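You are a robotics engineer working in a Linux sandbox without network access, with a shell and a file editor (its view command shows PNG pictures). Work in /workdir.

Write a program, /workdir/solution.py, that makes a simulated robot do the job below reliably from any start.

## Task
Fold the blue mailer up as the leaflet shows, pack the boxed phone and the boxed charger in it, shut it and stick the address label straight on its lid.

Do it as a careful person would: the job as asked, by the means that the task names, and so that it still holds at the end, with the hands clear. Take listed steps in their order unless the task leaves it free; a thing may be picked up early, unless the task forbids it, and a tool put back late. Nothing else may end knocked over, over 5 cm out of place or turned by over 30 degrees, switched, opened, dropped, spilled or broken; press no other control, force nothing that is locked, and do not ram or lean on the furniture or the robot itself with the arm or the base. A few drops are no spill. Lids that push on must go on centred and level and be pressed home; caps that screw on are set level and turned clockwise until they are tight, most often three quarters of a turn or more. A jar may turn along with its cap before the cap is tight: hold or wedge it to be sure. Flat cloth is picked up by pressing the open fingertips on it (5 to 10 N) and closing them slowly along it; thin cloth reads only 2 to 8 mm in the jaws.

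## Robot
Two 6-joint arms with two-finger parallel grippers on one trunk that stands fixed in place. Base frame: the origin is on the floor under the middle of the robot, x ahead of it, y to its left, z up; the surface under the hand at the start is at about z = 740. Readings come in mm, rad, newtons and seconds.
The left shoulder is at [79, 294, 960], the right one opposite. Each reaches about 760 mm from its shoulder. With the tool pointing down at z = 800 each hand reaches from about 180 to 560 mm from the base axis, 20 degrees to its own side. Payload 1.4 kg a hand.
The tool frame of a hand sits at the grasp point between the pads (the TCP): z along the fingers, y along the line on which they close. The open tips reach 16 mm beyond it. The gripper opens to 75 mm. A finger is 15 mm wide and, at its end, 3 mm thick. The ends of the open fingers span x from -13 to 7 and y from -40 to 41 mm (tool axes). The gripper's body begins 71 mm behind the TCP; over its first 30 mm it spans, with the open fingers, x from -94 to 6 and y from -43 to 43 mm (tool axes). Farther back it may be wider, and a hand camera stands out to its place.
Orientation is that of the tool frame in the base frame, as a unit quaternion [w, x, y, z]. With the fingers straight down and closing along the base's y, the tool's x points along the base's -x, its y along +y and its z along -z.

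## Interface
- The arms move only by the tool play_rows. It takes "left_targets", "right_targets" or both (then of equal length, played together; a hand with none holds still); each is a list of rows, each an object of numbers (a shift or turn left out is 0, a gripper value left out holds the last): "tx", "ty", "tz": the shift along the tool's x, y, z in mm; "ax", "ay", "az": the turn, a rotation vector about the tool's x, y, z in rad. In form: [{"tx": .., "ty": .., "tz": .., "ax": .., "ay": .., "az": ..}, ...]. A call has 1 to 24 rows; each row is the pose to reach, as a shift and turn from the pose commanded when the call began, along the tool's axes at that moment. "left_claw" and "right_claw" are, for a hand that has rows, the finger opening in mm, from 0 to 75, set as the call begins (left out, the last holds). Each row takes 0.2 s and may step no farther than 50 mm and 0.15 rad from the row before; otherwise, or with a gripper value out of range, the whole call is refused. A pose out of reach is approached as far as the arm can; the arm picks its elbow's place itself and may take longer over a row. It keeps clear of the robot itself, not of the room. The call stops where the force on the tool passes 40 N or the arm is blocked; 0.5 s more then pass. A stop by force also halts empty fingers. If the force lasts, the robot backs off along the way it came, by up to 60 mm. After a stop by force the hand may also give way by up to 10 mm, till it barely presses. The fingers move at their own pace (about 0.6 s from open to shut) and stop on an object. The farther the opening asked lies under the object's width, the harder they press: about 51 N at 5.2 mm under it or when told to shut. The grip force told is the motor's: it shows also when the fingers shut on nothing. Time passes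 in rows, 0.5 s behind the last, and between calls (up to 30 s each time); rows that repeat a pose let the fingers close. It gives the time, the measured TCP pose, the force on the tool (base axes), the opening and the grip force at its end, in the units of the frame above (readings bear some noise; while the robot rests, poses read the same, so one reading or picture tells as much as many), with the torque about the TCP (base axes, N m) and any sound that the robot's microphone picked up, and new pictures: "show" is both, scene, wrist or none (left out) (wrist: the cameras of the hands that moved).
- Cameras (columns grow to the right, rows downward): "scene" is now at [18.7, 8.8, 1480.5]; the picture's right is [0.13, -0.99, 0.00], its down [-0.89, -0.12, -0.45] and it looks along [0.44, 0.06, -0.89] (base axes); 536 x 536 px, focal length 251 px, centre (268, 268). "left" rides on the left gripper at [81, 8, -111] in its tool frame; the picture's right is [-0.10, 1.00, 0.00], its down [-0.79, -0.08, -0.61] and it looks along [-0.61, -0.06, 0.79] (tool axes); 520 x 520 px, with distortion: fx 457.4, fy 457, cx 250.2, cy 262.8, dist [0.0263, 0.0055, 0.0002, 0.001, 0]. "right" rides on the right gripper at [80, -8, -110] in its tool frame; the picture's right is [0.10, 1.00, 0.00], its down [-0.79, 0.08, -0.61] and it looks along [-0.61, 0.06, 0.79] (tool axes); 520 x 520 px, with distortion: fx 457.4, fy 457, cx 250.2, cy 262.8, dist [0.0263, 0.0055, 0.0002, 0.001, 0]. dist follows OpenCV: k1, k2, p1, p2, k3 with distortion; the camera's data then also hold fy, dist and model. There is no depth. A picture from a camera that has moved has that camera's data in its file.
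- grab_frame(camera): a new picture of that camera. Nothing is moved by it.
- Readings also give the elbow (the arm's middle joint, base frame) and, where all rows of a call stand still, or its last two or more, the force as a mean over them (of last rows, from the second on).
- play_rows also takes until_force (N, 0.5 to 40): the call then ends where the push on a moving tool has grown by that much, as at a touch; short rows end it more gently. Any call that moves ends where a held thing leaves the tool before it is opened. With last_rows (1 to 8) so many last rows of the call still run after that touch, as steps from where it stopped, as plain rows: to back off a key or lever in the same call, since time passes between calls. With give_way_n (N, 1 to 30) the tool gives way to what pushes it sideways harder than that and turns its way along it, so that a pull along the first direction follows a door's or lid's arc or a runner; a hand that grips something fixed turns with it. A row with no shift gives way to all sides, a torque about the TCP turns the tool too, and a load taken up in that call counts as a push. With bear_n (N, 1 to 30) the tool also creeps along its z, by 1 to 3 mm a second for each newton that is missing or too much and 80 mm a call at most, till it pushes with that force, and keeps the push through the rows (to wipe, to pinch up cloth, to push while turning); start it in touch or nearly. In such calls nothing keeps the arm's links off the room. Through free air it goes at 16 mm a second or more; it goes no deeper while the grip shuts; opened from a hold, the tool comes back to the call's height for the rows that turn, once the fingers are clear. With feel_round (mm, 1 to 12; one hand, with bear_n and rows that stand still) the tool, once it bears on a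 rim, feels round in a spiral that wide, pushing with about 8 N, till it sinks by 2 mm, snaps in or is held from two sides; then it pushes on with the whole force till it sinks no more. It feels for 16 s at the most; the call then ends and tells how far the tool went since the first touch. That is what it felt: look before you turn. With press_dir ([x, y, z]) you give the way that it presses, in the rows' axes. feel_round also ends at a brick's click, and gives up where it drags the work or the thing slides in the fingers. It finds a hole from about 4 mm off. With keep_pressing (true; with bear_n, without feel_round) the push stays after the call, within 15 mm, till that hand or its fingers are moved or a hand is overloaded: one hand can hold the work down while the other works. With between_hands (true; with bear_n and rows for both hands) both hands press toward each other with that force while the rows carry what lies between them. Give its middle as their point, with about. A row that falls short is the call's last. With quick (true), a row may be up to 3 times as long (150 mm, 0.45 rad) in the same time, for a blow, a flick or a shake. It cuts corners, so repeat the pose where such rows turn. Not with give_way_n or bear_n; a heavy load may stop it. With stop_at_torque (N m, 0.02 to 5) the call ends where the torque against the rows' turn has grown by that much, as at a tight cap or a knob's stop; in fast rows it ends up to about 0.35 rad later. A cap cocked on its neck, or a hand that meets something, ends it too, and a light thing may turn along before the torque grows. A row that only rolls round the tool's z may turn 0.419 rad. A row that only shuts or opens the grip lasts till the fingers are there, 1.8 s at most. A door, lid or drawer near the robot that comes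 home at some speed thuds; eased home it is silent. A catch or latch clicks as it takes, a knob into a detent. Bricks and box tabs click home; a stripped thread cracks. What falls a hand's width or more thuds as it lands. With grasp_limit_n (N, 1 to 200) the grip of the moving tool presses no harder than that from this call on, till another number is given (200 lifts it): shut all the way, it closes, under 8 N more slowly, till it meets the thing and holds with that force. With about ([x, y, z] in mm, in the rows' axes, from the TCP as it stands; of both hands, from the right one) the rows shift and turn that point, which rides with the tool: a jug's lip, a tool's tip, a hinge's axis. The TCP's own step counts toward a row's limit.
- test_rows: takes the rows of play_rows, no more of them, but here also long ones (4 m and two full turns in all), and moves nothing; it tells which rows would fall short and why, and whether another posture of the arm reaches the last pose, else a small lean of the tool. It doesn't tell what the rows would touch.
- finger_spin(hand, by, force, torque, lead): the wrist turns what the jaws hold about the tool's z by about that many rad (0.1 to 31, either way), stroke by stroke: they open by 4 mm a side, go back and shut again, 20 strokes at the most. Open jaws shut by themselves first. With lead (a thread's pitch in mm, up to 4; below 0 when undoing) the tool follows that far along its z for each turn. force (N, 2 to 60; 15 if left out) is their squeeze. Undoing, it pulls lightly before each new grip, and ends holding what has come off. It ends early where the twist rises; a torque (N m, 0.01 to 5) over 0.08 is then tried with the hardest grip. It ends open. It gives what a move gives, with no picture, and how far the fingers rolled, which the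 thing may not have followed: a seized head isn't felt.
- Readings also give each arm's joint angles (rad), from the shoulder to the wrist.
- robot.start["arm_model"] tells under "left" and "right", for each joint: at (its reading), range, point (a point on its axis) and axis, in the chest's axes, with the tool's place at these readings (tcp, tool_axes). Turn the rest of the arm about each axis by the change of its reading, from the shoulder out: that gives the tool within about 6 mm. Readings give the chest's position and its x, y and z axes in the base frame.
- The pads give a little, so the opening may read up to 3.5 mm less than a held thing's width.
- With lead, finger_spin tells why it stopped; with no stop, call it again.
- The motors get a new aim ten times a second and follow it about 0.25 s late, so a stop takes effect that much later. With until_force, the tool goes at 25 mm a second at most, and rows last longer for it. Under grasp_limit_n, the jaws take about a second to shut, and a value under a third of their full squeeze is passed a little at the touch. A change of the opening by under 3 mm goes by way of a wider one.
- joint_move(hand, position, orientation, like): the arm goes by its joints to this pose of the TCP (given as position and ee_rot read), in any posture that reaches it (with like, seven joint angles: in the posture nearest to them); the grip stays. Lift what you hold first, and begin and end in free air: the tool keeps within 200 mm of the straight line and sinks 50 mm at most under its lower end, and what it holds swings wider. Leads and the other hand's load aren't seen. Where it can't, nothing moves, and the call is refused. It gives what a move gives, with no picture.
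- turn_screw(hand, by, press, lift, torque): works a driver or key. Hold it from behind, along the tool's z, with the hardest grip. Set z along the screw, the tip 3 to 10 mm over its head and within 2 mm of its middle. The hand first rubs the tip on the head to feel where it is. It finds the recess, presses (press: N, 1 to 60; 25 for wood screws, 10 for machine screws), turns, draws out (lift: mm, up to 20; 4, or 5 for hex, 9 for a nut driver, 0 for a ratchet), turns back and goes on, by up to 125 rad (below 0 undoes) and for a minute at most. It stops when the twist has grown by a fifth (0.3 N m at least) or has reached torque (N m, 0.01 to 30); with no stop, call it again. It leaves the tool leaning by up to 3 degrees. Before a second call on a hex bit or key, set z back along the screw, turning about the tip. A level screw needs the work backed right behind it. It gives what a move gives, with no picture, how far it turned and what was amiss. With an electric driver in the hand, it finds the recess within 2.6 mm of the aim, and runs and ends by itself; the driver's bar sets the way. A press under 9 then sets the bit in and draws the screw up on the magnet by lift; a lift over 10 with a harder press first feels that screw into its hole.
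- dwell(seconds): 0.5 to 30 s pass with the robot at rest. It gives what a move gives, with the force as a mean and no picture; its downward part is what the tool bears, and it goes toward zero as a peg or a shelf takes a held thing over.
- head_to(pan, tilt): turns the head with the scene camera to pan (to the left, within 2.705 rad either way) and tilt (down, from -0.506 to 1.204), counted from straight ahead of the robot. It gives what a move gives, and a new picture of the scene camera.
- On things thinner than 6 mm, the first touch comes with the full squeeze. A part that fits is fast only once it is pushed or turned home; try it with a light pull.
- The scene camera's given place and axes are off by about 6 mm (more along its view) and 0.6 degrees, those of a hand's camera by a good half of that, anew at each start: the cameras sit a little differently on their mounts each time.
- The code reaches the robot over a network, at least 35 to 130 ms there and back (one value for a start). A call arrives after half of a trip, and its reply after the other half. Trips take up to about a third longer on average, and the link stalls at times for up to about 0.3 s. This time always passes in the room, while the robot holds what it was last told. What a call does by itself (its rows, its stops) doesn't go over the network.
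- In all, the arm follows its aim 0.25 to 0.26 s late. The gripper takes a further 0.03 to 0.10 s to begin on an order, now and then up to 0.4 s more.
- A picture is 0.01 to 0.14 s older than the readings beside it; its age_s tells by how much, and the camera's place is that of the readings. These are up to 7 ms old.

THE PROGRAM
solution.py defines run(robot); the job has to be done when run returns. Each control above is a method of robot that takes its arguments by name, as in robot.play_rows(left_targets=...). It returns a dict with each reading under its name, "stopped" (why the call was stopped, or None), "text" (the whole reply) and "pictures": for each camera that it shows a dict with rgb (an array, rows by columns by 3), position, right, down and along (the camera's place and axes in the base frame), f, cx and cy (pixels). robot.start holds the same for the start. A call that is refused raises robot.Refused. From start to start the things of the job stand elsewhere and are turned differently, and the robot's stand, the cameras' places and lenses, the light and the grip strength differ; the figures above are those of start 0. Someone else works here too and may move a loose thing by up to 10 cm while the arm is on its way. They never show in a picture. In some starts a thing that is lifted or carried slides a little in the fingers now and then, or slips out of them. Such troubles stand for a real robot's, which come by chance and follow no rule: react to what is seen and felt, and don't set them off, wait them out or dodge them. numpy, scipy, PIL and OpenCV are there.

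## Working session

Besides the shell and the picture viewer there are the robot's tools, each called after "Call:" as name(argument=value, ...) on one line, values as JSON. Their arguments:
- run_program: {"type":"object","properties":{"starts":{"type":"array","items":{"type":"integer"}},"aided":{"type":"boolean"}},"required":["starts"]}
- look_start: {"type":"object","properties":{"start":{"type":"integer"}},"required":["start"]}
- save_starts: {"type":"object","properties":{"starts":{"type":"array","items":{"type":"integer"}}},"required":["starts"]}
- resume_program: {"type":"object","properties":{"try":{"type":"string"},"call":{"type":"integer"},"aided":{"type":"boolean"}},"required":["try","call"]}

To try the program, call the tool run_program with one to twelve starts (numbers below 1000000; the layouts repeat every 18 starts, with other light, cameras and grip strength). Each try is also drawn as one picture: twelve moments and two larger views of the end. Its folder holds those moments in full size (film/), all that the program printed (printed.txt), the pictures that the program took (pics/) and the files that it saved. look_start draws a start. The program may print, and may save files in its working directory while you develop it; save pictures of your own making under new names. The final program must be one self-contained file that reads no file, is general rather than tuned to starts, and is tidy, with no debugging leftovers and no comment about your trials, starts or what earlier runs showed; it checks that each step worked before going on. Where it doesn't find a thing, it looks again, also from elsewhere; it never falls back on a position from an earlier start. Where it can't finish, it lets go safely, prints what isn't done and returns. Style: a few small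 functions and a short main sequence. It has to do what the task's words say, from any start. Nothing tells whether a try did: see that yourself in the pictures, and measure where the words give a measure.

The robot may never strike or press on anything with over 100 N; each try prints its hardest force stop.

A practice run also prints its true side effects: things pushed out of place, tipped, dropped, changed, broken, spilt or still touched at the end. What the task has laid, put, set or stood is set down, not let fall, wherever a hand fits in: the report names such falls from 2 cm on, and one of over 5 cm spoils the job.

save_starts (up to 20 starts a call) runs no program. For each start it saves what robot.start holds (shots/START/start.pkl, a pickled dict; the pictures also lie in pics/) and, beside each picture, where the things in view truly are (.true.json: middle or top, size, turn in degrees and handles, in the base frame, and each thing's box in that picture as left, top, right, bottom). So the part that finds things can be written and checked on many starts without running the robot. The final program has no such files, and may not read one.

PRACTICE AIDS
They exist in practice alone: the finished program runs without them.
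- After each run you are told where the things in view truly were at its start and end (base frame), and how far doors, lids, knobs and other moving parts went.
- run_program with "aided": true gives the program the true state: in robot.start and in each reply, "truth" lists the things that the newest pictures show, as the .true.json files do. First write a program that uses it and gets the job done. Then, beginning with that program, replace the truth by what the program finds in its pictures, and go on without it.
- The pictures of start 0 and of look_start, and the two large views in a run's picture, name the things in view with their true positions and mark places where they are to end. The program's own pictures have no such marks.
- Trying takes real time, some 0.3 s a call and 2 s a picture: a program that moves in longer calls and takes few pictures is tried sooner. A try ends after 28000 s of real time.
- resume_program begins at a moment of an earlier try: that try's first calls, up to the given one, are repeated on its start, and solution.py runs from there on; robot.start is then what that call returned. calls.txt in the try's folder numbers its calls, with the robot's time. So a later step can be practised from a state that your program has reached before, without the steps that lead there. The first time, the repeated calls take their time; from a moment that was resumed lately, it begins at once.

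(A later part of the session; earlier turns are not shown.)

```bash
cd /workdir; cat dev/kin.py dev/ctl.py dev/box.py
```

```text
import numpy as np
from scipy.spatial.transform import Rotation as Rot

SIDE = {'left': 1, 'right': -1}
Q_MIN = np.array([-2.583, -1.535, 0.035, -1.535, 0.035, -2.059])
Q_MAX = np.array([3.019, 2.059, 3.054, 1.535, 3.106, 2.059])
FLANGE = np.array([[0., 0, 1], [0, 1, 0], [-1, 0, 0]])
DOWN = np.diag([-1., 1, -1])


def rx(a):
    c, s = np.cos(a), np.sin(a)
    return np.array([[1, 0, 0], [0, c, -s], [0, s, c]])


def ry(a):
    c, s = np.cos(a), np.sin(a)
    return np.array([[c, 0, s], [0, 1, 0], [-s, 0, c]])


def rz(a):
    c, s = np.cos(a), np.sin(a)
    return np.array([[c, -s, 0], [s, c, 0], [0, 0, 1]])


def frame(R=np.eye(3), p=(0, 0, 0)):
    T = np.eye(4)
    T[:3, :3], T[:3, 3] = R, p
    return T


def inv(T):
    return frame(T[:3, :3].T, -T[:3, :3].T @ T[:3, 3])


def apply(T, p):
    return np.asarray(p, float) @ T[:3, :3].T + T[:3, 3]


def twist(v):
    return frame(Rot.from_rotvec(v[3:]).as_matrix(), v[:3])


def untwist(T):
    return np.r_[T[:3, 3], Rot.from_matrix(T[:3, :3]).as_rotvec()]


def chain(hand, q):
    """Joint points, joint axes and the tool frame at joint angles q."""
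    s = SIDE[hand]
    p0 = np.array([60., 300 * s, 960])
    R0 = rz(-s * q[0])
    p1 = p0 + R0 @ [20, 0, 0]
    p2 = p1 + R0 @ ry(q[1]) @ [0, 0, 264]
    p3 = p2 + R0 @ ry(q[1] + q[2] - np.pi / 2) @ [245, 0, 60]
    R3 = R0 @ ry(q[1] + q[2] + q[3] - np.pi / 2)
    p4 = p3 + R3 @ [74, 0, 0]
    R4 = R3 @ rz(s * (q[4] - np.pi / 2))
    R5 = R4 @ rx(-s * q[5])
    axes = np.array([[0, 0, -s], R0[:, 1], R0[:, 1], R0[:, 1], s * R3[:, 2], -s * R4[:, 0]])
    return np.array([p0, p1, p2, p3, p4, p4]), axes, frame(R5 @ FLANGE, p4 + R5 @ [166.3, 0, -44])


def fk(hand, q):
    return chain(hand, q)[2]


def jacobian(hand, q):
    points, axes, T = chain(hand, q)
    return np.vstack([np.cross(axes, T[:3, 3] - points).T, axes.T])


def ik(hand, T):
    """Joint angles for a tool frame, or None where the arm is too short."""
    s = SIDE[hand]
    w = apply(T, [-44, 0, -166.3]) - [60, 300 * s, 960]
    turn = np.arctan2(w[1], w[0])
    M = rz(-turn) @ T[:3, :3] @ FLANGE.T
    yaw, pitch = np.arcsin(M[1, 0]), np.arctan2(-M[2, 0], M[0, 0])
    if pitch < -np.pi / 2:
        pitch += 2 * np.pi
    N = rz(-yaw) @ ry(-pitch) @ M
    u, v = np.hypot(w[0], w[1]) - 20 - 74 * np.cos(pitch), w[2] + 74 * np.sin(pitch)
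    fore, d = np.hypot(245, 60), np.hypot(u, v)
    c = (d * d - 264 ** 2 - fore ** 2) / (2 * 264 * fore)
    if abs(c) > 1:
        return None
    bend = np.arccos(c)
    q1 = np.arctan2(u, v) - np.arctan2(fore * np.sin(bend), 264 + fore * c)
    q2 = bend + np.arctan2(60, 245)
    return np.array([-s * turn, q1, q2, pitch + np.pi / 2 - q1 - q2, np.pi / 2 + s * yaw, -s * np.arctan2(N[2, 1], N[1, 1])])


def margin(hand, T):
    """How far (rad) the nearest joint is from its limit at this tool frame; below 0 if out of reach."""
    q = ik(hand, T)
    return -1. if q is None else min((q - Q_MIN).min(), (Q_MAX - q).min(), q[2] - 0.4)


def blend(A, B, t):
    turn = Rot.from_matrix(A[:3, :3].T @ B[:3, :3]).as_rotvec()
    return frame(A[:3, :3] @ Rot.from_rotvec(turn * t).as_matrix(), A[:3, 3] + t * (B[:3, 3] - A[:3, 3]))


def gap(A, B):
    d = untwist(inv(A) @ B)
    return np.linalg.norm(d[:3]), np.linalg.norm(d[3:])
from kin import *

STIFF = np.array([80, 80, 80, 10, 10, 10]) * 1e3       # N mm / rad
DRAG = np.array([6, 16, 11, 7, 3, 8]) * 1e-3           # joint friction as a lag, rad
HOME_Q = np.array([.4, .6, 1.5, 1., 1.57, 0])
# joint zeros, flex under gravity, gain errors, backlash, arm mount, camera mount
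ARM_SPREAD = np.r_[.015, .02, .02, .03, .03, .05, 0, 2e-3, 4e-3, .015, .01, .01, np.full(6, .01), np.full(6, 2e-3),
                   1, 1, 1, .01, .015, .005, 4, 4, 4, .005, .005, .005]


def sag(hand, q):
    """Torque (N m) of the arm's own weight about each joint."""
    points, axes, T = chain(hand, q)
    spots = [(points[1] + points[2]) / 2, (points[2] + points[3]) / 2, (points[3] + points[4]) / 2, apply(T, [-35, 0, -115])]
    out = np.zeros(6)
    for spot, mass, n in zip(spots, (1.4, 1., .5, .9), (2, 3, 4, 6)):
        arm = spot - points[:n]
        out[:n] += mass * 9.81e-3 * (axes[:n, 1] * arm[:, 0] - axes[:n, 0] * arm[:, 1])
    return out


def true_tool(hand, q, way, e):
    """Where the tool is at motor angles q, by the error model e."""
    base = frame(p=[60, 300 * SIDE[hand], 960])
    bent = q + e[:6] + e[6:12] * sag(hand, q) + e[12:18] * (q - HOME_Q) + e[18:24] * way
    return base @ twist(e[24:30]) @ inv(base) @ fk(hand, bent)


def read_tool(reply, hand):
    return frame(Rot.from_quat(np.array(reply[hand + '_ee_rot'])[[1, 2, 3, 0]]).as_matrix(), reply[hand + '_position'])


class Arm:
    def __init__(self, hand, reply):
        self.hand = hand
        self.err = np.zeros(len(ARM_SPREAD))
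        self.aim = read_tool(reply, hand)
        self.way = np.zeros(6)
        self.load = np.zeros(6)
        self.wrench = np.zeros(6)
        self.read(reply)
        self.goal_q = self.q
        self.goal = self.pose

    def read(self, reply):
        self.q = ik(self.hand, read_tool(reply, self.hand))
        self.width = reply[self.hand + '_width']

    @property
    def pose(self):
        return true_tool(self.hand, self.q, self.way, self.err)

    @property
    def lag(self):
        return ik(self.hand, self.aim) - self.q

    def motors(self, T):
        q = ik(self.hand, T)
        for _ in range(3):
            q = q + ik(self.hand, T) - ik(self.hand, true_tool(self.hand, q, self.way, self.err))
        return q

    def push(self):
        """Force (N) that the fingertips exert, from how far the joints lag."""
        J = jacobian(self.hand, self.q)
        arm = self.pose[:3, :3] @ [0, 0, 16]
        J = J[:3] + np.cross(J[3:].T, arm).T
        w = 1 / (STIFF * DRAG)
        return np.linalg.lstsq(J.T * w[:, None], STIFF * (self.lag - .7 * DRAG * self.way) * w, rcond=None)[0]

    def command(self, T, force):
        q = self.motors(T)
        self.way = np.clip(self.way + (q - self.goal_q) / 1.5e-3, -1, 1)
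        J = jacobian(self.hand, q)
        torque = J.T @ np.r_[force[:3], np.cross(T[:3, :3] @ [0, 0, 16], force[:3]) + (force[3:] if len(force) > 3 else 0)]
        self.goal, self.goal_q, self.wrench = T, q, force
        return fk(self.hand, np.clip(q + DRAG * self.way + torque / STIFF + self.load, Q_MIN + .02, Q_MAX - .02))

    def mend(self):
        """The aim that takes out what the joints still miss of their goal."""
        miss = self.goal_q - self.q
        back = (miss * self.way < 0) & (np.abs(miss) > 2e-3)
        step = miss * np.where((miss * self.way > 0) | back, 1, 0) + np.where(back, -1.6 * DRAG * self.way, 0)
        self.way = np.where(back, -self.way, self.way)
        return fk(self.hand, ik(self.hand, self.aim) + step)


def lean(yaw, to=0., tilt=0.):
    """Fingers down with the camera looking toward yaw, then tilted to point toward `to` (degrees)."""
    yaw, to, tilt = np.radians([yaw, to, tilt])
    return rz(to) @ ry(-tilt) @ rz(yaw - to) @ DOWN


def at(point, R, finger=0.):
    """The tool frame that puts the fingertips, or the tip `finger` mm along y, on a point."""
    return frame(R, np.asarray(point, float) - R @ [0, finger, 16])


class Rig:
    def __init__(self, robot):
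        self.robot = robot
        self.reply = robot.start
        self.arms = {hand: Arm(hand, robot.start) for hand in SIDE}

    def play(self, aims, **options):
        rows = {hand + '_targets': [dict(zip(('tx', 'ty', 'tz', 'ax', 'ay', 'az'), map(float, untwist(inv(self.arms[hand].aim) @ T))))
                                    for T in path] for hand, path in aims.items()}
        self.reply = self.robot.play_rows(**rows, **options)
        for hand, path in aims.items():
            self.arms[hand].aim = path[-1]
        for arm in self.arms.values():
            arm.read(self.reply)
        if 'now the measured' in self.reply['text']:
            for hand, arm in self.arms.items():
                arm.aim, arm.goal, arm.goal_q, arm.wrench = read_tool(self.reply, hand), arm.pose, arm.q, np.zeros(6)

    def move(self, paths, step=25., claw=None, settle=0, hold=0, show='none', **options):
        """Take the hands through their lists of (true tool frame, wrench), side by side."""
        paths = {hand: [(self.arms[hand].goal, self.arms[hand].wrench)] + path for hand, path in paths.items()}
        aims = {hand: [] for hand in paths}
        last = {hand: self.arms[hand].aim for hand in paths}
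        for k in range(max(map(len, paths.values())) - 1):
            legs = {hand: (path[min(k, len(path) - 1)], path[min(k + 1, len(path) - 1)]) for hand, path in paths.items()}
            n = int(np.ceil(max(1, *(max(gap(A, B)[0] / step, gap(A, B)[1] / min(.11, step / 100), np.linalg.norm((g - f)[:3]) / 7)
                                     for (A, f), (B, g) in legs.values()))))
            for t in np.arange(1, n + 1) / n:
                new = {hand: self.arms[hand].command(blend(A, B, t), f + (g - f) * t) for hand, ((A, f), (B, g)) in legs.items()}
                m = int(np.ceil(max(1, *(max(d / 45, a / .14) for d, a in (gap(last[hand], new[hand]) for hand in new)))))
                for hand in new:
                    aims[hand] += [blend(last[hand], new[hand], (i + 1) / m) for i in range(m)]
                last = new
        for hand in aims:
            aims[hand] += [last[hand]] * hold
        count = len(next(iter(aims.values())))
        claws = {hand + '_claw': float(width) for hand, width in (claw or {}).items()}
        for k in range(0, count, 24):
            self.play({hand: path[k:k + 24] for hand, path in aims.items()}, show=show if k + 24 >= count and not settle else 'none', **claws, **options)
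            claws = {}
        for k in range(settle):
            self.play({hand: [self.arms[hand].mend()] for hand in paths}, show=show if k == settle - 1 else 'none')
from kin import *

UP = np.array([0, 0, 1.])
# panel: parent, a point on its crease, the way it runs from there, its outline on the flat blank
PANELS = {'base': (None, (0, 0), (1, 0), [(-51.6, -93.2), (51.6, -93.2), (51.6, 93.2), (-51.6, 93.2)]),
          'front': ('base', (-51.6, 0), (-1, 0), [(-51.6, -90), (-51.6, 90), (-114.6, 90), (-114.6, -90)]),
          'back': ('base', (51.6, 0), (1, 0), [(51.6, -90), (114.2, -90), (114.2, 90), (51.6, 90)]),
          'lid': ('back', (114.2, 0), (1, 0), [(114.2, -82.5), (215, -82.5), (215, 82.5), (114.2, 82.5)]),
          'tuck': ('lid', (215, 0), (1, 0), [(215, -77.3), (251, -77.3), (261, -74.3), (268, -67.3), (271, -57),
                                             (271, 57), (268, 67.3), (261, 74.3), (251, 77.3), (215, 77.3)])}
for s in (1, -1):
    for name, parent, y, outline in (
            ('front ear', 'front', 90, [(-112.8, 90), (-55, 90), (-54.5, 132), (-58, 137), (-98, 137), (-111.5, 112)]),
            ('back ear', 'back', 90, [(55, 90), (112.8, 90), (111.5, 112), (98, 137), (58, 137), (54.5, 132)]),
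            ('wing', 'lid', 82.5, [(116, 82.5), (207.2, 82.5), (188.3, 136), (158, 136), (139.5, 124), (127.3, 110.5), (120.3, 97)]),
            ('outer', 'base', 93.2, [(-51.6, 93.2), (51.6, 93.2), (53, 156.3), (-53, 156.3)]),
            ('top', ('outer', s), 156.3, [(-48.4, 156.3), (48.4, 156.3), (48.2, 163), (-48.2, 163)]),
            ('inner', ('top', s), 163, [(-48.2, 163), (48.2, 163), (46, 223.3), (-46, 223.3)])):
        PANELS[name, s] = (parent, (0, y * s), (0, s), [(a, b * s) for a, b in outline][::s])


def folded(angles):
    """The frame that carries each panel's points from the flat blank to where they are at these angles (degrees)."""
    frames = {None: np.eye(4)}
    for name, (parent, point, out, _) in PANELS.items():
        R = Rot.from_rotvec(np.cross([*out, 0], UP) * np.radians(angles.get(name, 0))).as_matrix()
        pivot = np.array([*point, 1.5])
        frames[name] = frames[parent] @ frame(R, pivot - R @ pivot)
    return frames
```

```bash
cd /workdir; cat dev/exp.py dev/geo.py dev/plan.py; cat solution.py
```

```text
import pickle, cv2, os
from ctl import *
from box import *
import geo
np.set_printoptions(precision=1,suppress=True,linewidth=220)
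AB={'front wall':'F','back wall':'B','lid':'Lid','tuck flap':'Tk','left front ear':'lfe','right front ear':'rfe','left back ear':'lbe','right back ear':'rbe','left outer wall':'lo','left wall top':'lt','left inner wall':'li','right outer wall':'ro','right wall top':'rt','right inner wall':'ri','left lid wing':'lw','right lid wing':'rw'}
KEY={'front wall':'front','back wall':'back','lid':'lid','tuck flap':'tuck',**{f'{h} {a}':(b,s) for h,s in SIDE.items() for a,b in (('front ear','front ear'),('back ear','back ear'),('outer wall','outer'),('wall top','top'),('inner wall','inner'),('lid wing','wing'))}}
class Spy:
    def __init__(s,robot,n=0): s.r=robot; s.n=n; s.start=robot.start; s.Refused=robot.Refused; s.pics=[]; s.last=robot.start; s.tag=''; s.rec=[]
    def __getattr__(s,name):
        def f(**kw):
            r=getattr(s.r,name)(**kw); s.n+=1
            extra=[l for l in r['text'].split('\n') if not l.startswith(('left_','right_','chest','head','clock','taken','stops so')) and 'joints allow' not in l]
            if extra: print('   !',s.n,extra)
            for c,p in (r.get('pictures') or {}).items():
                s.pics.append((s.n,c,s.tag,p))
            s.last=r
            return r
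        return f
def truth(r): return {t['name']:t for t in r.get('truth',[])}
def angles(r):
    T=truth(r); o=' '.join(f"{a}={T['blue mailer '+n]['now']:.0f}" for n,a in AB.items() if 'blue mailer '+n in T and abs(T['blue mailer '+n]['now'])>.5)
    if 'blue mailer' in T: m=T['blue mailer']; o=f"M{[int(v) for v in m['centre']]} {m['yaw']+90:.0f} t{m['tilt']:.0f} "+o
    return o
class X(Rig):
    def setup(s,start):
        E,s.M=pickle.load(open('/workdir/dev/cal.pkl','rb'))[start]
        for h,a in s.arms.items(): a.err=E[h]; a.goal=a.pose
    def rep(s,tag,hands=('left','right')):
        o=f'{s.robot.n:3d} {tag:10s}'
        for h in hands:
            a=s.arms[h]; p=apply(inv(s.M)@a.pose,[0,0,16]); g=apply(inv(s.M)@a.goal,[0,0,16])
            o+=f' {h[0]} {p} e{p-g} f{s.M[:3,:3].T@a.push()} w{a.width:.0f} r{np.linalg.norm(s.reply[h+"_contact_force"]):.0f}'
        print(o,'|',angles(s.robot.last),s.check())
    def check(s):
        A=s.known(); L,R=[s.arms[h] for h in SIDE]; d=geo.dist(geo.parts('left',L.pose,L.width),geo.parts('right',R.pose,R.width))[0]
        o=[f'{d[1]}~{d[2]}:{d[0]:.0f}'] if d[0]<20 else []
        return ' '.join(o+[t for h in SIDE for t in geo.touching(h,s.arms[h].pose,s.arms[h].width,s.M,A)])
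    def known(s):
        s.A=getattr(s,'A',{})
        for n,t in truth(s.robot.last).items():
            if 'now' in t and n[12:] in KEY: s.A[KEY[n[12:]]]=t['now']
        return s.A
    def go(s,left=None,right=None,fl=None,fr=None,cl=None,cr=None,tag=None,**kw):
        """poses: T, (T,f) or lists of these, in the mailer frame; fl/fr ramp over plain T's"""
        P={}
        for h,T,f in (('left',left,fl),('right',right,fr)):
            if T is None: continue
            T=T if isinstance(T,list) else [T]; six=lambda f:np.resize(np.r_[(np.array(f,float).reshape(-1,3)@s.M[:3,:3].T).ravel(),0,0,0],6)
            f0=s.arms[h].wrench; f1=six(f if f is not None else [0,0,0])
            P[h]=[(s.M@t[0],six(t[1])) if isinstance(t,tuple) else (s.M@t,f0+(f1-f0)*(i+1)/len(T)) for i,t in enumerate(T)]
            m=min(margin(h,t[0]) for t in P[h])
            if m<.05: print('MARGIN',tag,h,m)
        s.robot.tag=tag or ''
        s.move(P,claw={h:c for h,c in (('left',cl),('right',cr)) if c is not None},**kw)
        if tag: s.rep(tag,list(P))
    def two(s,sd,a=None,b=None,ca=None,cb=None,**kw):
        """a: poses of the hand on side sd, written as for the left; b: the other hand"""
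        if sd>0: s.go(left=a,right=b,cl=ca,cr=cb,**kw)
        else: s.go(right=mirror(a),left=mirror(b),cr=ca,cl=cb,**kw)
    def snap(s,*cams,tag=''):
        s.robot.tag=tag
        for c in cams:
            r=s.robot.grab_frame(camera=c); print('    snap',s.robot.n,c,tag,angles(r))
    def keep(s,name):
        rob=s.robot; s.robot=None; s.n=rob.n; rep=s.reply; s.reply=None
        pickle.dump(s,open(f'state_{name}.pkl','wb')); s.robot=rob; s.reply=rep; print('KEEP',name,rob.n)
    @staticmethod
    def load(robot,path):
        s=pickle.load(open('/workdir/runs/'+path,'rb')); s.robot=Spy(robot,s.n); s.reply=robot.start; return s
    def sheet(s,cols=4,size=390):
        ims=[]
        for n,c,tag,p in s.robot.pics:
            im=p['rgb'][:,:,::-1]
            if c=='scene':
                from vis0 import project,cam_frame
                u=project(p,cam_frame(p),s.M[:3,3]+[20,0,30]).astype(int); im=im[max(0,u[1]-90):u[1]+90,max(0,u[0]-90):u[0]+90]
            else: im=im[::-1,::-1]
            im=cv2.resize((255*(im/255.)**.7).astype(np.uint8),(size,size),interpolation=cv2.INTER_CUBIC if c=='scene' else cv2.INTER_AREA)
            cv2.putText(im,f'{n} {c} {tag}',(4,18),0,.6,(0,255,255),2); ims.append(im)
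        while len(ims)%cols: ims.append(ims[0]*0)
        for k in range(0,len(ims),cols*3):
            part=ims[k:k+cols*3]
            cv2.imwrite(f'/workdir/v/s{k//(cols*3)}.png',np.vstack([np.hstack(part[i:i+cols]) for i in range(0,len(part),cols)]))

import sys
sys.stdout=open('log.txt','w',buffering=1)
def tip(x,h): return apply(inv(x.M)@x.arms[h].pose,[0,0,16])
def frc(x,h): return x.M[:3,:3].T@x.arms[h].push()
def one(x,h,T,f=None,c=None,**kw): x.go(**{h:T,'f'+h[0]:f,'c'+h[0]:c},**kw)
def catch(x,h,edge,inward,R,N=4):
    """tip on the table, against the edge; returns the tip's place"""
    edge,inward=np.array(edge,float),np.array(inward,float); Z=np.array([0,0,1.])
    one(x,h,at(edge-10*inward+10*Z,R),step=15,settle=1)
    one(x,h,at(edge-9*inward+1*Z,R),[0,0,-1.5],step=3,tag='down')
    z0=tip(x,h)[2]
    one(x,h,at(edge-2*inward+z0*Z,R),2*inward-1*Z,step=3,tag='in')
    one(x,h,at(edge-2*inward+z0*Z,R),N*inward-2.*Z,step=3,tag='in')
    return tip(x,h)
def arc(hinge,out,a,r,off=0.):
    """point at angle a (deg) round a hinge, r along the panel, off on its outer side"""
    a=np.radians(a); out=np.array(out,float); Z=np.array([0,0,1.])
    return np.array(hinge,float)+r*(np.cos(a)*out+np.sin(a)*Z)+off*(np.sin(a)*out-np.cos(a)*Z)

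def wr(*pairs):
    """wrench about the tip centre from (offset, force) pairs"""
    return np.r_[sum(np.array(f,float) for o,f in pairs),sum(np.cross(o,f) for o,f in pairs)]
Z=np.array([0,0,1.])
def unit(a): return np.array([np.cos(np.radians(a)),np.sin(np.radians(a)),0])
def turn(axis,a): return Rot.from_rotvec(np.array(axis,float)*np.radians(a)).as_matrix()
def side(R,d):
    """+1 if the +y finger lies toward d"""
    return np.sign(R[:,1]@d)
def pin(x,h,p,R,f=(0,0,-17),c=0,finger=0,high=60):
    p=np.array(p,float)
    one(x,h,at(p+high*Z,R,finger),c=c)
    one(x,h,at(p+8*Z,R,finger),step=15,settle=1)
    one(x,h,at(p-2*Z,R,finger),step=4)
    one(x,h,at(p,R,finger),f,tag='pin')
def unpin(x,h,*path,**kw):
    g=inv(x.M)@x.arms[h].goal
    one(x,h,g); one(x,h,[frame(p=12*Z)@g,*path],**kw)
def pry(x,h,edge,out,yaw,top=32,N=17,L=8,sq=20):
    out=np.array(out,float); axis=np.cross(out,Z); p=np.array(edge,float)-70.5*out+3*Z
    R=lambda a:turn(axis,a)@lean(yaw); sg=side(R(0),-out)
    def F(a,l):
        j=R(a)[:,1]*sg*34
        return wr((j,[0,0,-N-l]),(-j,turn(axis,a)@[0,0,l]))
    pin(x,h,p,R(-3.5),F(0,-6),75,sg*37.5)
    one(x,h,at(p,R(-3.5),sg*34),F(0,-6),0,grasp_limit_n=sq,hold=6,tag='close')
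    w=x.arms[h].width; p[:2]=apply(inv(x.M)@x.arms[h].pose,[0,sg*w/2,16])[:2]
    one(x,h,[at(p,R(a),sg*w/2) for a in (3,12)],F(12,L),step=6,tag='crack')
    w=x.arms[h].width; p[:2]=apply(inv(x.M)@x.arms[h].pose,[0,sg*w/2,16])[:2]
    one(x,h,at(p,R(top),sg*w/2),F(top,L*.8),step=6,tag='pried')
    one(x,h,at(p,R(top),sg*w/2),None,75)
    one(x,h,[at(p+12*Z+6*out,R(top),sg*37),at(p+70*Z,R(10),sg*37)],tag='off',grasp_limit_n=200)
def tilt(yaw,ax,ay): return rx(np.radians(-ay))@ry(np.radians(ax))@lean(yaw)
def locate(x):
    """update the mailer frame from truth (rounded to 1 mm / 1 deg; the yaw from the hinge points)"""
    r=x.robot.grab_frame(camera='scene'); T=truth(r); x.known(); m=T['blue mailer']
    P,Q=[(0,0)],[m['centre'][:2]]
    for n,p in (('front wall',(-51.6,0)),('back wall',(51.6,0)),('left outer wall',(0,93.2)),('right outer wall',(0,-93.2))):
        if 'blue mailer '+n in T: P.append(p); Q.append(T['blue mailer '+n]['pivot'][:2])
    P,Q=np.array(P,float),np.array(Q,float); a=np.radians(m['yaw']+90)
    H=(P-P.mean(0)).T@(Q-Q.mean(0))
    if len(P)>3: a=np.arctan2(H[0,1]-H[1,0],H[0,0]+H[1,1])
    x.M=frame(rz(a),[*(Q.mean(0)-rz(a)[:2,:2]@P.mean(0)),740]); print('    located',x.robot.n,x.M[:2,3],round(np.degrees(a),1),angles(r))
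def park(x,*hands):
    for h in hands:
        g=inv(x.M)@x.arms[h].goal; up=frame(p=max(0,110-g[2,3])*Z)@g
        one(x,h,[up,inv(x.M)@at([330,x.M[1,3]+SIDE[h]*270,890],lean(0,0,10))],step=40)
def drag(x,h,to,yaw=0):
    R=lean(90*-SIDE[h]); pin(x,h,[-10,0,3],R,(0,0,-16),75); M=frame(rz(np.radians(yaw)),[*to,740]); D=inv(x.M)@M
    f=D[:3,3]/(np.linalg.norm(D[:3,3])+3)*5.5
    one(x,h,D@at([-10,0,3],R),f+[0,0,-16],step=8,tag='drag'); unpin(x,h)

FLIP=np.diag([1.,-1,1,1])
def mirror(w):
    if w is None: return None
    if isinstance(w,list): return [mirror(t) for t in w]
    if isinstance(w,tuple): return (FLIP@w[0]@FLIP,np.resize(np.r_[w[1],0,0,0],6)*[1,-1,1,-1,1,-1])
    return FLIP@w@FLIP
HAND={1:'left',-1:'right'}
def here(x,sd,other=False):
    """the goal of the hand on side sd (or of the other), in the left convention"""
    g=inv(x.M)@x.arms[HAND[-sd if other else sd]].goal
    return g if sd>0 else mirror(g)
def up(T,z): return frame(p=z*Z)@T
def pin2(x,sd,p,R,N=18,high=70,other=True,c=0):
    p=np.array(p,float); k='b' if other else 'a'; go=lambda w,**kw:x.two(sd,**{k:w},**kw)
    g=here(x,sd,other)
    go([up(g,max(0,high+30-g[2,3])),at(p+high*Z,R)],**{'c'+k:c},step=35)
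    go(at(p+8*Z,R),step=15,settle=1)
    go([(at(p-1*Z,R),[0,0,0]),(at(p,R),[0,0,-N])],step=4,tag='pin')
def pry2(x,sd,edge,out,yaw,span=59,gape=75,top=32,N=19,O=7,L=8,sq=20,st=0,show='none'):
    out=np.array(out,float); axis=np.cross(out,Z); p=np.array(edge,float)-(gape-4.5)*out+3*Z; h=HAND[sd]
    go=lambda w,c=None,**kw:x.two(sd,w,ca=c,show=show if kw.get('tag') else 'none',**kw)
    R=lambda a:turn(axis,a)@lean(yaw)@ry(np.radians(st)); sg=side(R(0),-out)
    def F(a,l,n=N):
        j=R(a)[:,1]*sg*(span/2+2)
        return wr((j,[0,0,-n-l]),(-j,turn(axis,a)@[0,0,l]))
    def inner():
        T=inv(x.M)@x.arms[h].pose; T=T if sd>0 else mirror(T); w=x.arms[h].width
        return np.r_[apply(T,[0,sg*w/2,16])[:2],3],sg*w/2
    g=here(x,sd); T=at(p,R(-3.5),sg*gape/2)
    go([up(g,max(0,100-g[2,3])),up(T,60)],gape,step=35)
    go(up(T,7),step=15,settle=1)
    go([(up(T,-2),[0,0,0]),(T,F(0,-O))],step=4)
    go((at(np.array(edge)-span*out+3*Z,R(-3.5),sg*span/2),F(0,-O)),span-16,grasp_limit_n=sq,hold=7,tag='close')
    p,f=inner()
    go([(at(p,R(1),f),F(0,1,N-2)),(at(p,R(14),f),F(14,L,N-4))],step=4,tag='crack')
    p,f=inner()
    if x.arms[h].width<span-10:
        go(at(p,R(14),f),gape,hold=1); go([at(p+5*Z,R(24),sg*35),at(p+70*Z,R(0),sg*37)]); return False
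    go((at(p,R(top),f),F(top,L*.8,N-6)),step=6,tag='pried')
    go(at(p,R(top),f),75)
    go([at(p+12*Z+6*out,R(top),sg*37),at(p+70*Z,R(min(top,20)),sg*37)],tag='off',grasp_limit_n=200)
    return True
import sys; sys.path.insert(0,'/workdir/dev')
from ctl import *
from scipy.spatial import cKDTree, ConvexHull
def skin(V,step=5.):
    V=np.array(V,float); out=[]
    for s in ConvexHull(V).simplices:
        a,b,c=V[s]; n=int(max(np.linalg.norm(a-b),np.linalg.norm(a-c),np.linalg.norm(b-c))/step)+1
        out+=[a+(b-a)*i/n+(c-a)*j/n for i in range(n+1) for j in range(n+1-i)]
    out=np.array(out); _,i=np.unique(np.round(out/step*1.5),axis=0,return_index=True); return np.r_[out[i],V]
def box(x,y,z): return [(a,b,c) for a in x for b in y for c in z]
def cyl(c0,c1,r):
    c0,c1=np.array(c0,float),np.array(c1,float); d=(c1-c0)/np.linalg.norm(c1-c0); u=np.cross(d,[.3,.5,.8]); u/=np.linalg.norm(u); v=np.cross(d,u)
    return [c+r*(np.cos(a)*u+np.sin(a)*v) for c in (c0,c1) for a in np.arange(12)*np.pi/6]
FING=np.r_[skin(box((-6,6),(0,3),(16,))+box((-40,6),(0,10),(-25,))),skin(box((-40,6),(0,10),(-25,))+box((-70,6),(0,24),(-62,))),skin(box((-90,6),(0,24),(-71,-62)))]
RACK=skin(box((-70,-20),(-57,57),(-73,-88)))
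BODY=skin(box((-94,6),(-43,43),(-71,-101))); MOT=skin(cyl([-44,0,-100],[-44,0,-195],30))
CAM={h:skin(box((72,105),(8*s-14,8*s+14),(-138,-105))) for h,s in SIDE.items()}; STALK=skin(box((-20,80),(-4,4),(-128,-120)))
def parts(h,T,w):
    q=ik(h,T); P,A,_=chain(h,q)
    d={'fing':apply(T,np.r_[FING+[0,w/2,0],(FING+[0,w/2,0])*[1,-1,1]]),'body':apply(T,np.r_[BODY,RACK] if w<45 else BODY),'mot':apply(T,MOT),'cam':apply(T,CAM[h]),'stalk':apply(T,STALK)}
    d['w5']=skin(cyl(P[4]-SIDE[h]*A[4]*10,P[4]+SIDE[h]*A[4]*70,30),8); d['w4']=skin(cyl(P[3]-A[3]*35,P[3]+A[3]*35,30),8)
    d['fore']=skin(cyl(P[3],P[3]+(P[2]-P[3])*.6,30),10)
    return d
def dist(A,B):
    out=[]
    for a in A:
        t=cKDTree(A[a])
        for b in B: out.append((t.query(B[b],distance_upper_bound=150)[0].min(),a,b))
    return sorted(out)

from box import *
def boxdist(P,angles):
    """distance of points (mailer frame) to each panel"""
    F=folded(angles); out={}
    for n,(_,_,_,poly) in PANELS.items():
        Q=apply(inv(F[n]),P); A=np.array(poly,float); E=np.roll(A,-1,0)-A; N=np.c_[E[:,1],-E[:,0]]/np.linalg.norm(E,axis=1)[:,None]
        N*=np.sign(((A-A.mean(0))*N).sum(1))[:,None]
        d=np.maximum(((Q[:,None,:2]-A)*N).sum(2).max(1),0); out[n]=np.hypot(d,np.maximum(np.abs(Q[:,2]-1.5)-1.5,0))
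    return out
def touching(h,T,w,M,angles,lim=4):
    o=[]
    for part,P in parts(h,T,w).items():
        if part in('fore','w4','w5'): continue
        Q=apply(inv(M),P); far=np.linalg.norm(apply(inv(T),P)[:,2:]-16,axis=1)>14
        for n,d in boxdist(Q[far],angles).items():
            if d.min()<lim: o.append(f"{h[0]}.{part}~{n if isinstance(n,str) else n[0]+'+-'[n[1]<0]}:{d.min():.0f}")
        if Q[far,2].min()<lim: o.append(f'{h[0]}.{part}~table:{Q[far,2].min():.0f}')
    return o
import sys; sys.path.insert(0,'/workdir/dev')
from ctl import *; from box import *; import geo
np.set_printoptions(precision=1,suppress=True,linewidth=220)
PLACES=[(376,36),(360,-15),(420,10),(400,130),(400,240)]
def plate(P): return np.hypot(np.maximum(P[:,0]-150,0),np.maximum(np.abs(P[:,2]-883)-10,0)).min()
def chk(tag,left=None,right=None,A={},wl=0,wr=0,places=PLACES):
    H={h:(T,w) for h,T,w in (('left',left,wl),('right',right,wr)) if T is not None}; o=f'{tag:9s}'
    for h,(T,w) in H.items():
        Ms=[frame(rz(np.radians([*p,0][2])),[*p[:2],740]) for p in places]
        o+=f' {h[0]}m '+' '.join(f'{margin(h,M@T):.2f}' for M in Ms)
        PP=[(M,np.vstack(list(geo.parts(h,M@T,w).values()))) for M in Ms if ik(h,M@T) is not None]
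        if PP:
            pl=[int(plate(P)) for M,P in PP]; wall=max((P[:,0]-M[0,3]+np.abs(P[:,1]-M[1,3])).max() for M,P in PP)
            o+=(f' plate{pl}' if min(pl)<50 else '')+(f' wall{wall:.0f}' if wall>480 else '')
    for p in places:
        M=frame(rz(np.radians([*p,0][2])),[*p[:2],740])
        if all(ik(h,M@T) is not None for h,(T,w) in H.items()):
            if len(H)==2:
                d=geo.dist(*[geo.parts(h,M@T,w) for h,(T,w) in H.items()]); o+=' | '+' '.join(f'{b}~{c}:{a:.0f}' for a,b,c in d[:2] if a<80)
            o+=' | '+' '.join(t for h,(T,w) in H.items() for t in geo.touching(h,M@T,w,M,A,6)); break
    print(o)
Z=np.array([0,0,1.])
def unit(a): return np.array([np.cos(np.radians(a)),np.sin(np.radians(a)),0])
def inpoly(P,poly):
    A=np.array(poly,float); E=np.roll(A,-1,0)-A; N=np.c_[E[:,1],-E[:,0]]/np.linalg.norm(E,axis=1)[:,None]
    N*=np.sign(((A-A.mean(0))*N).sum(1))[:,None]
    return ((P[:,None,:2]-A)*N).sum(2).max(1)<0
FINE=np.r_[geo.skin(geo.box((-6,6),(-3,3),(16,))+geo.box((-40,6),(-10,10),(-25,)),1.5),geo.FING,geo.FING*[1,-1,1],geo.BODY,geo.RACK,geo.CAM['left']]
def tilt(yaw,ax,ay):
    """fingers down, hand shifted toward +x by angle ax and toward +y by ay"""
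    return rx(np.radians(-ay))@ry(np.radians(ax))@lean(yaw)

def arc(hinge,out,a,r,off=0.):
    a=np.radians(a); out=np.array(out,float)
    return np.array(hinge,float)+r*(np.cos(a)*out+np.sin(a)*Z)+off*(np.sin(a)*out-np.cos(a)*Z)
import sys; sys.path.insert(0,'/workdir/dev')
from exp import *
def BW(a,f=1.,y=None):
    I=lambda v:np.interp(a,[19,45,70,95,110,120,128,150,172],v); r=I([178,178,178,175,145,112,95,95,95])
    T=at(arc([51.6,y or I([57,57,57,57,60,65,65,65,65]),1.5],[1,0,0],a,r,I([24,20,12,5,5,5,5,4,4])),tilt(0,I([-18,-12,-5,0,5,8,8,5,0]),I([45,45,42,35,32,30,28,20,15])))
    return (T,f*(arc([0,0,0],[1,0,0],a,-I([0,0,0,.5,1.5,2.5,3,2,0]),-400/r*I([.1,.7,1,1,1,1,1,1,1]))+[0,-I([.3,.7,.7,0,0,0,0,0,0]),0]))
def run(robot):
    x=X.load(robot,'027_start0/state_front.pkl')
    x.go(left=at([78,108,90],lean(-90)),cl=75); locate(x)
    for k in range(4):
        ok=pry2(x,1,[111.8,105,0],[1,0,0],-90,span=57,gape=72,top=55,st=3); locate(x)
        if ok: break
    x.keep('pried')
    s=1; H=tilt(90,-32,-10); P=np.array([-33,-5,3.])
    park(x,'left')
    pin2(x,s,P,H); locate(x)
    out=at(arc([51.6,105,1.5],[1,0,0],19,180,34),tilt(0,-25,30))
    x.two(s,[up(out,80),out],ca=0,step=30,settle=1,tag='beside',show='both')
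    x.two(s,BW(17)[0],step=12,tag='under',show='both')
    for A in ([25,45],[70],[95],[110],[122]):
        x.two(s,[BW(a) for a in A],step=12,tag=f'B{A[-1]}',show='both' if A[-1] in(70,122) else 'none')
    x.two(s,[BW(124),BW(127),BW(133),BW(145)],[(at(P+[0,0,3],H),[0,0,0]),at(P+[-8,0,18],H),at(P+[-35,-50,35],tilt(90,-28,-20)),at(P+[-40,-160,60],tilt(80,-15,-25))],step=25,tag='B145',show='scene')
    x.two(s,[BW(160),BW(172)],step=8,tag='B172',show='both')
    x.two(s,[BW(a,f) for a,f in ((150,.6),(128,.4))]+[at(arc([51.6,65,1.5],[1,0,0],a,95,5),tilt(0,5,b)) for a,b in ((105,35),(80,45))],step=12,tag='back')
    x.two(s,frame(p=[10,90,20])@here(x,s),tag='out',show='scene')
    park(x,'left','right'); locate(x); x.keep('back')
    x.sheet()
```

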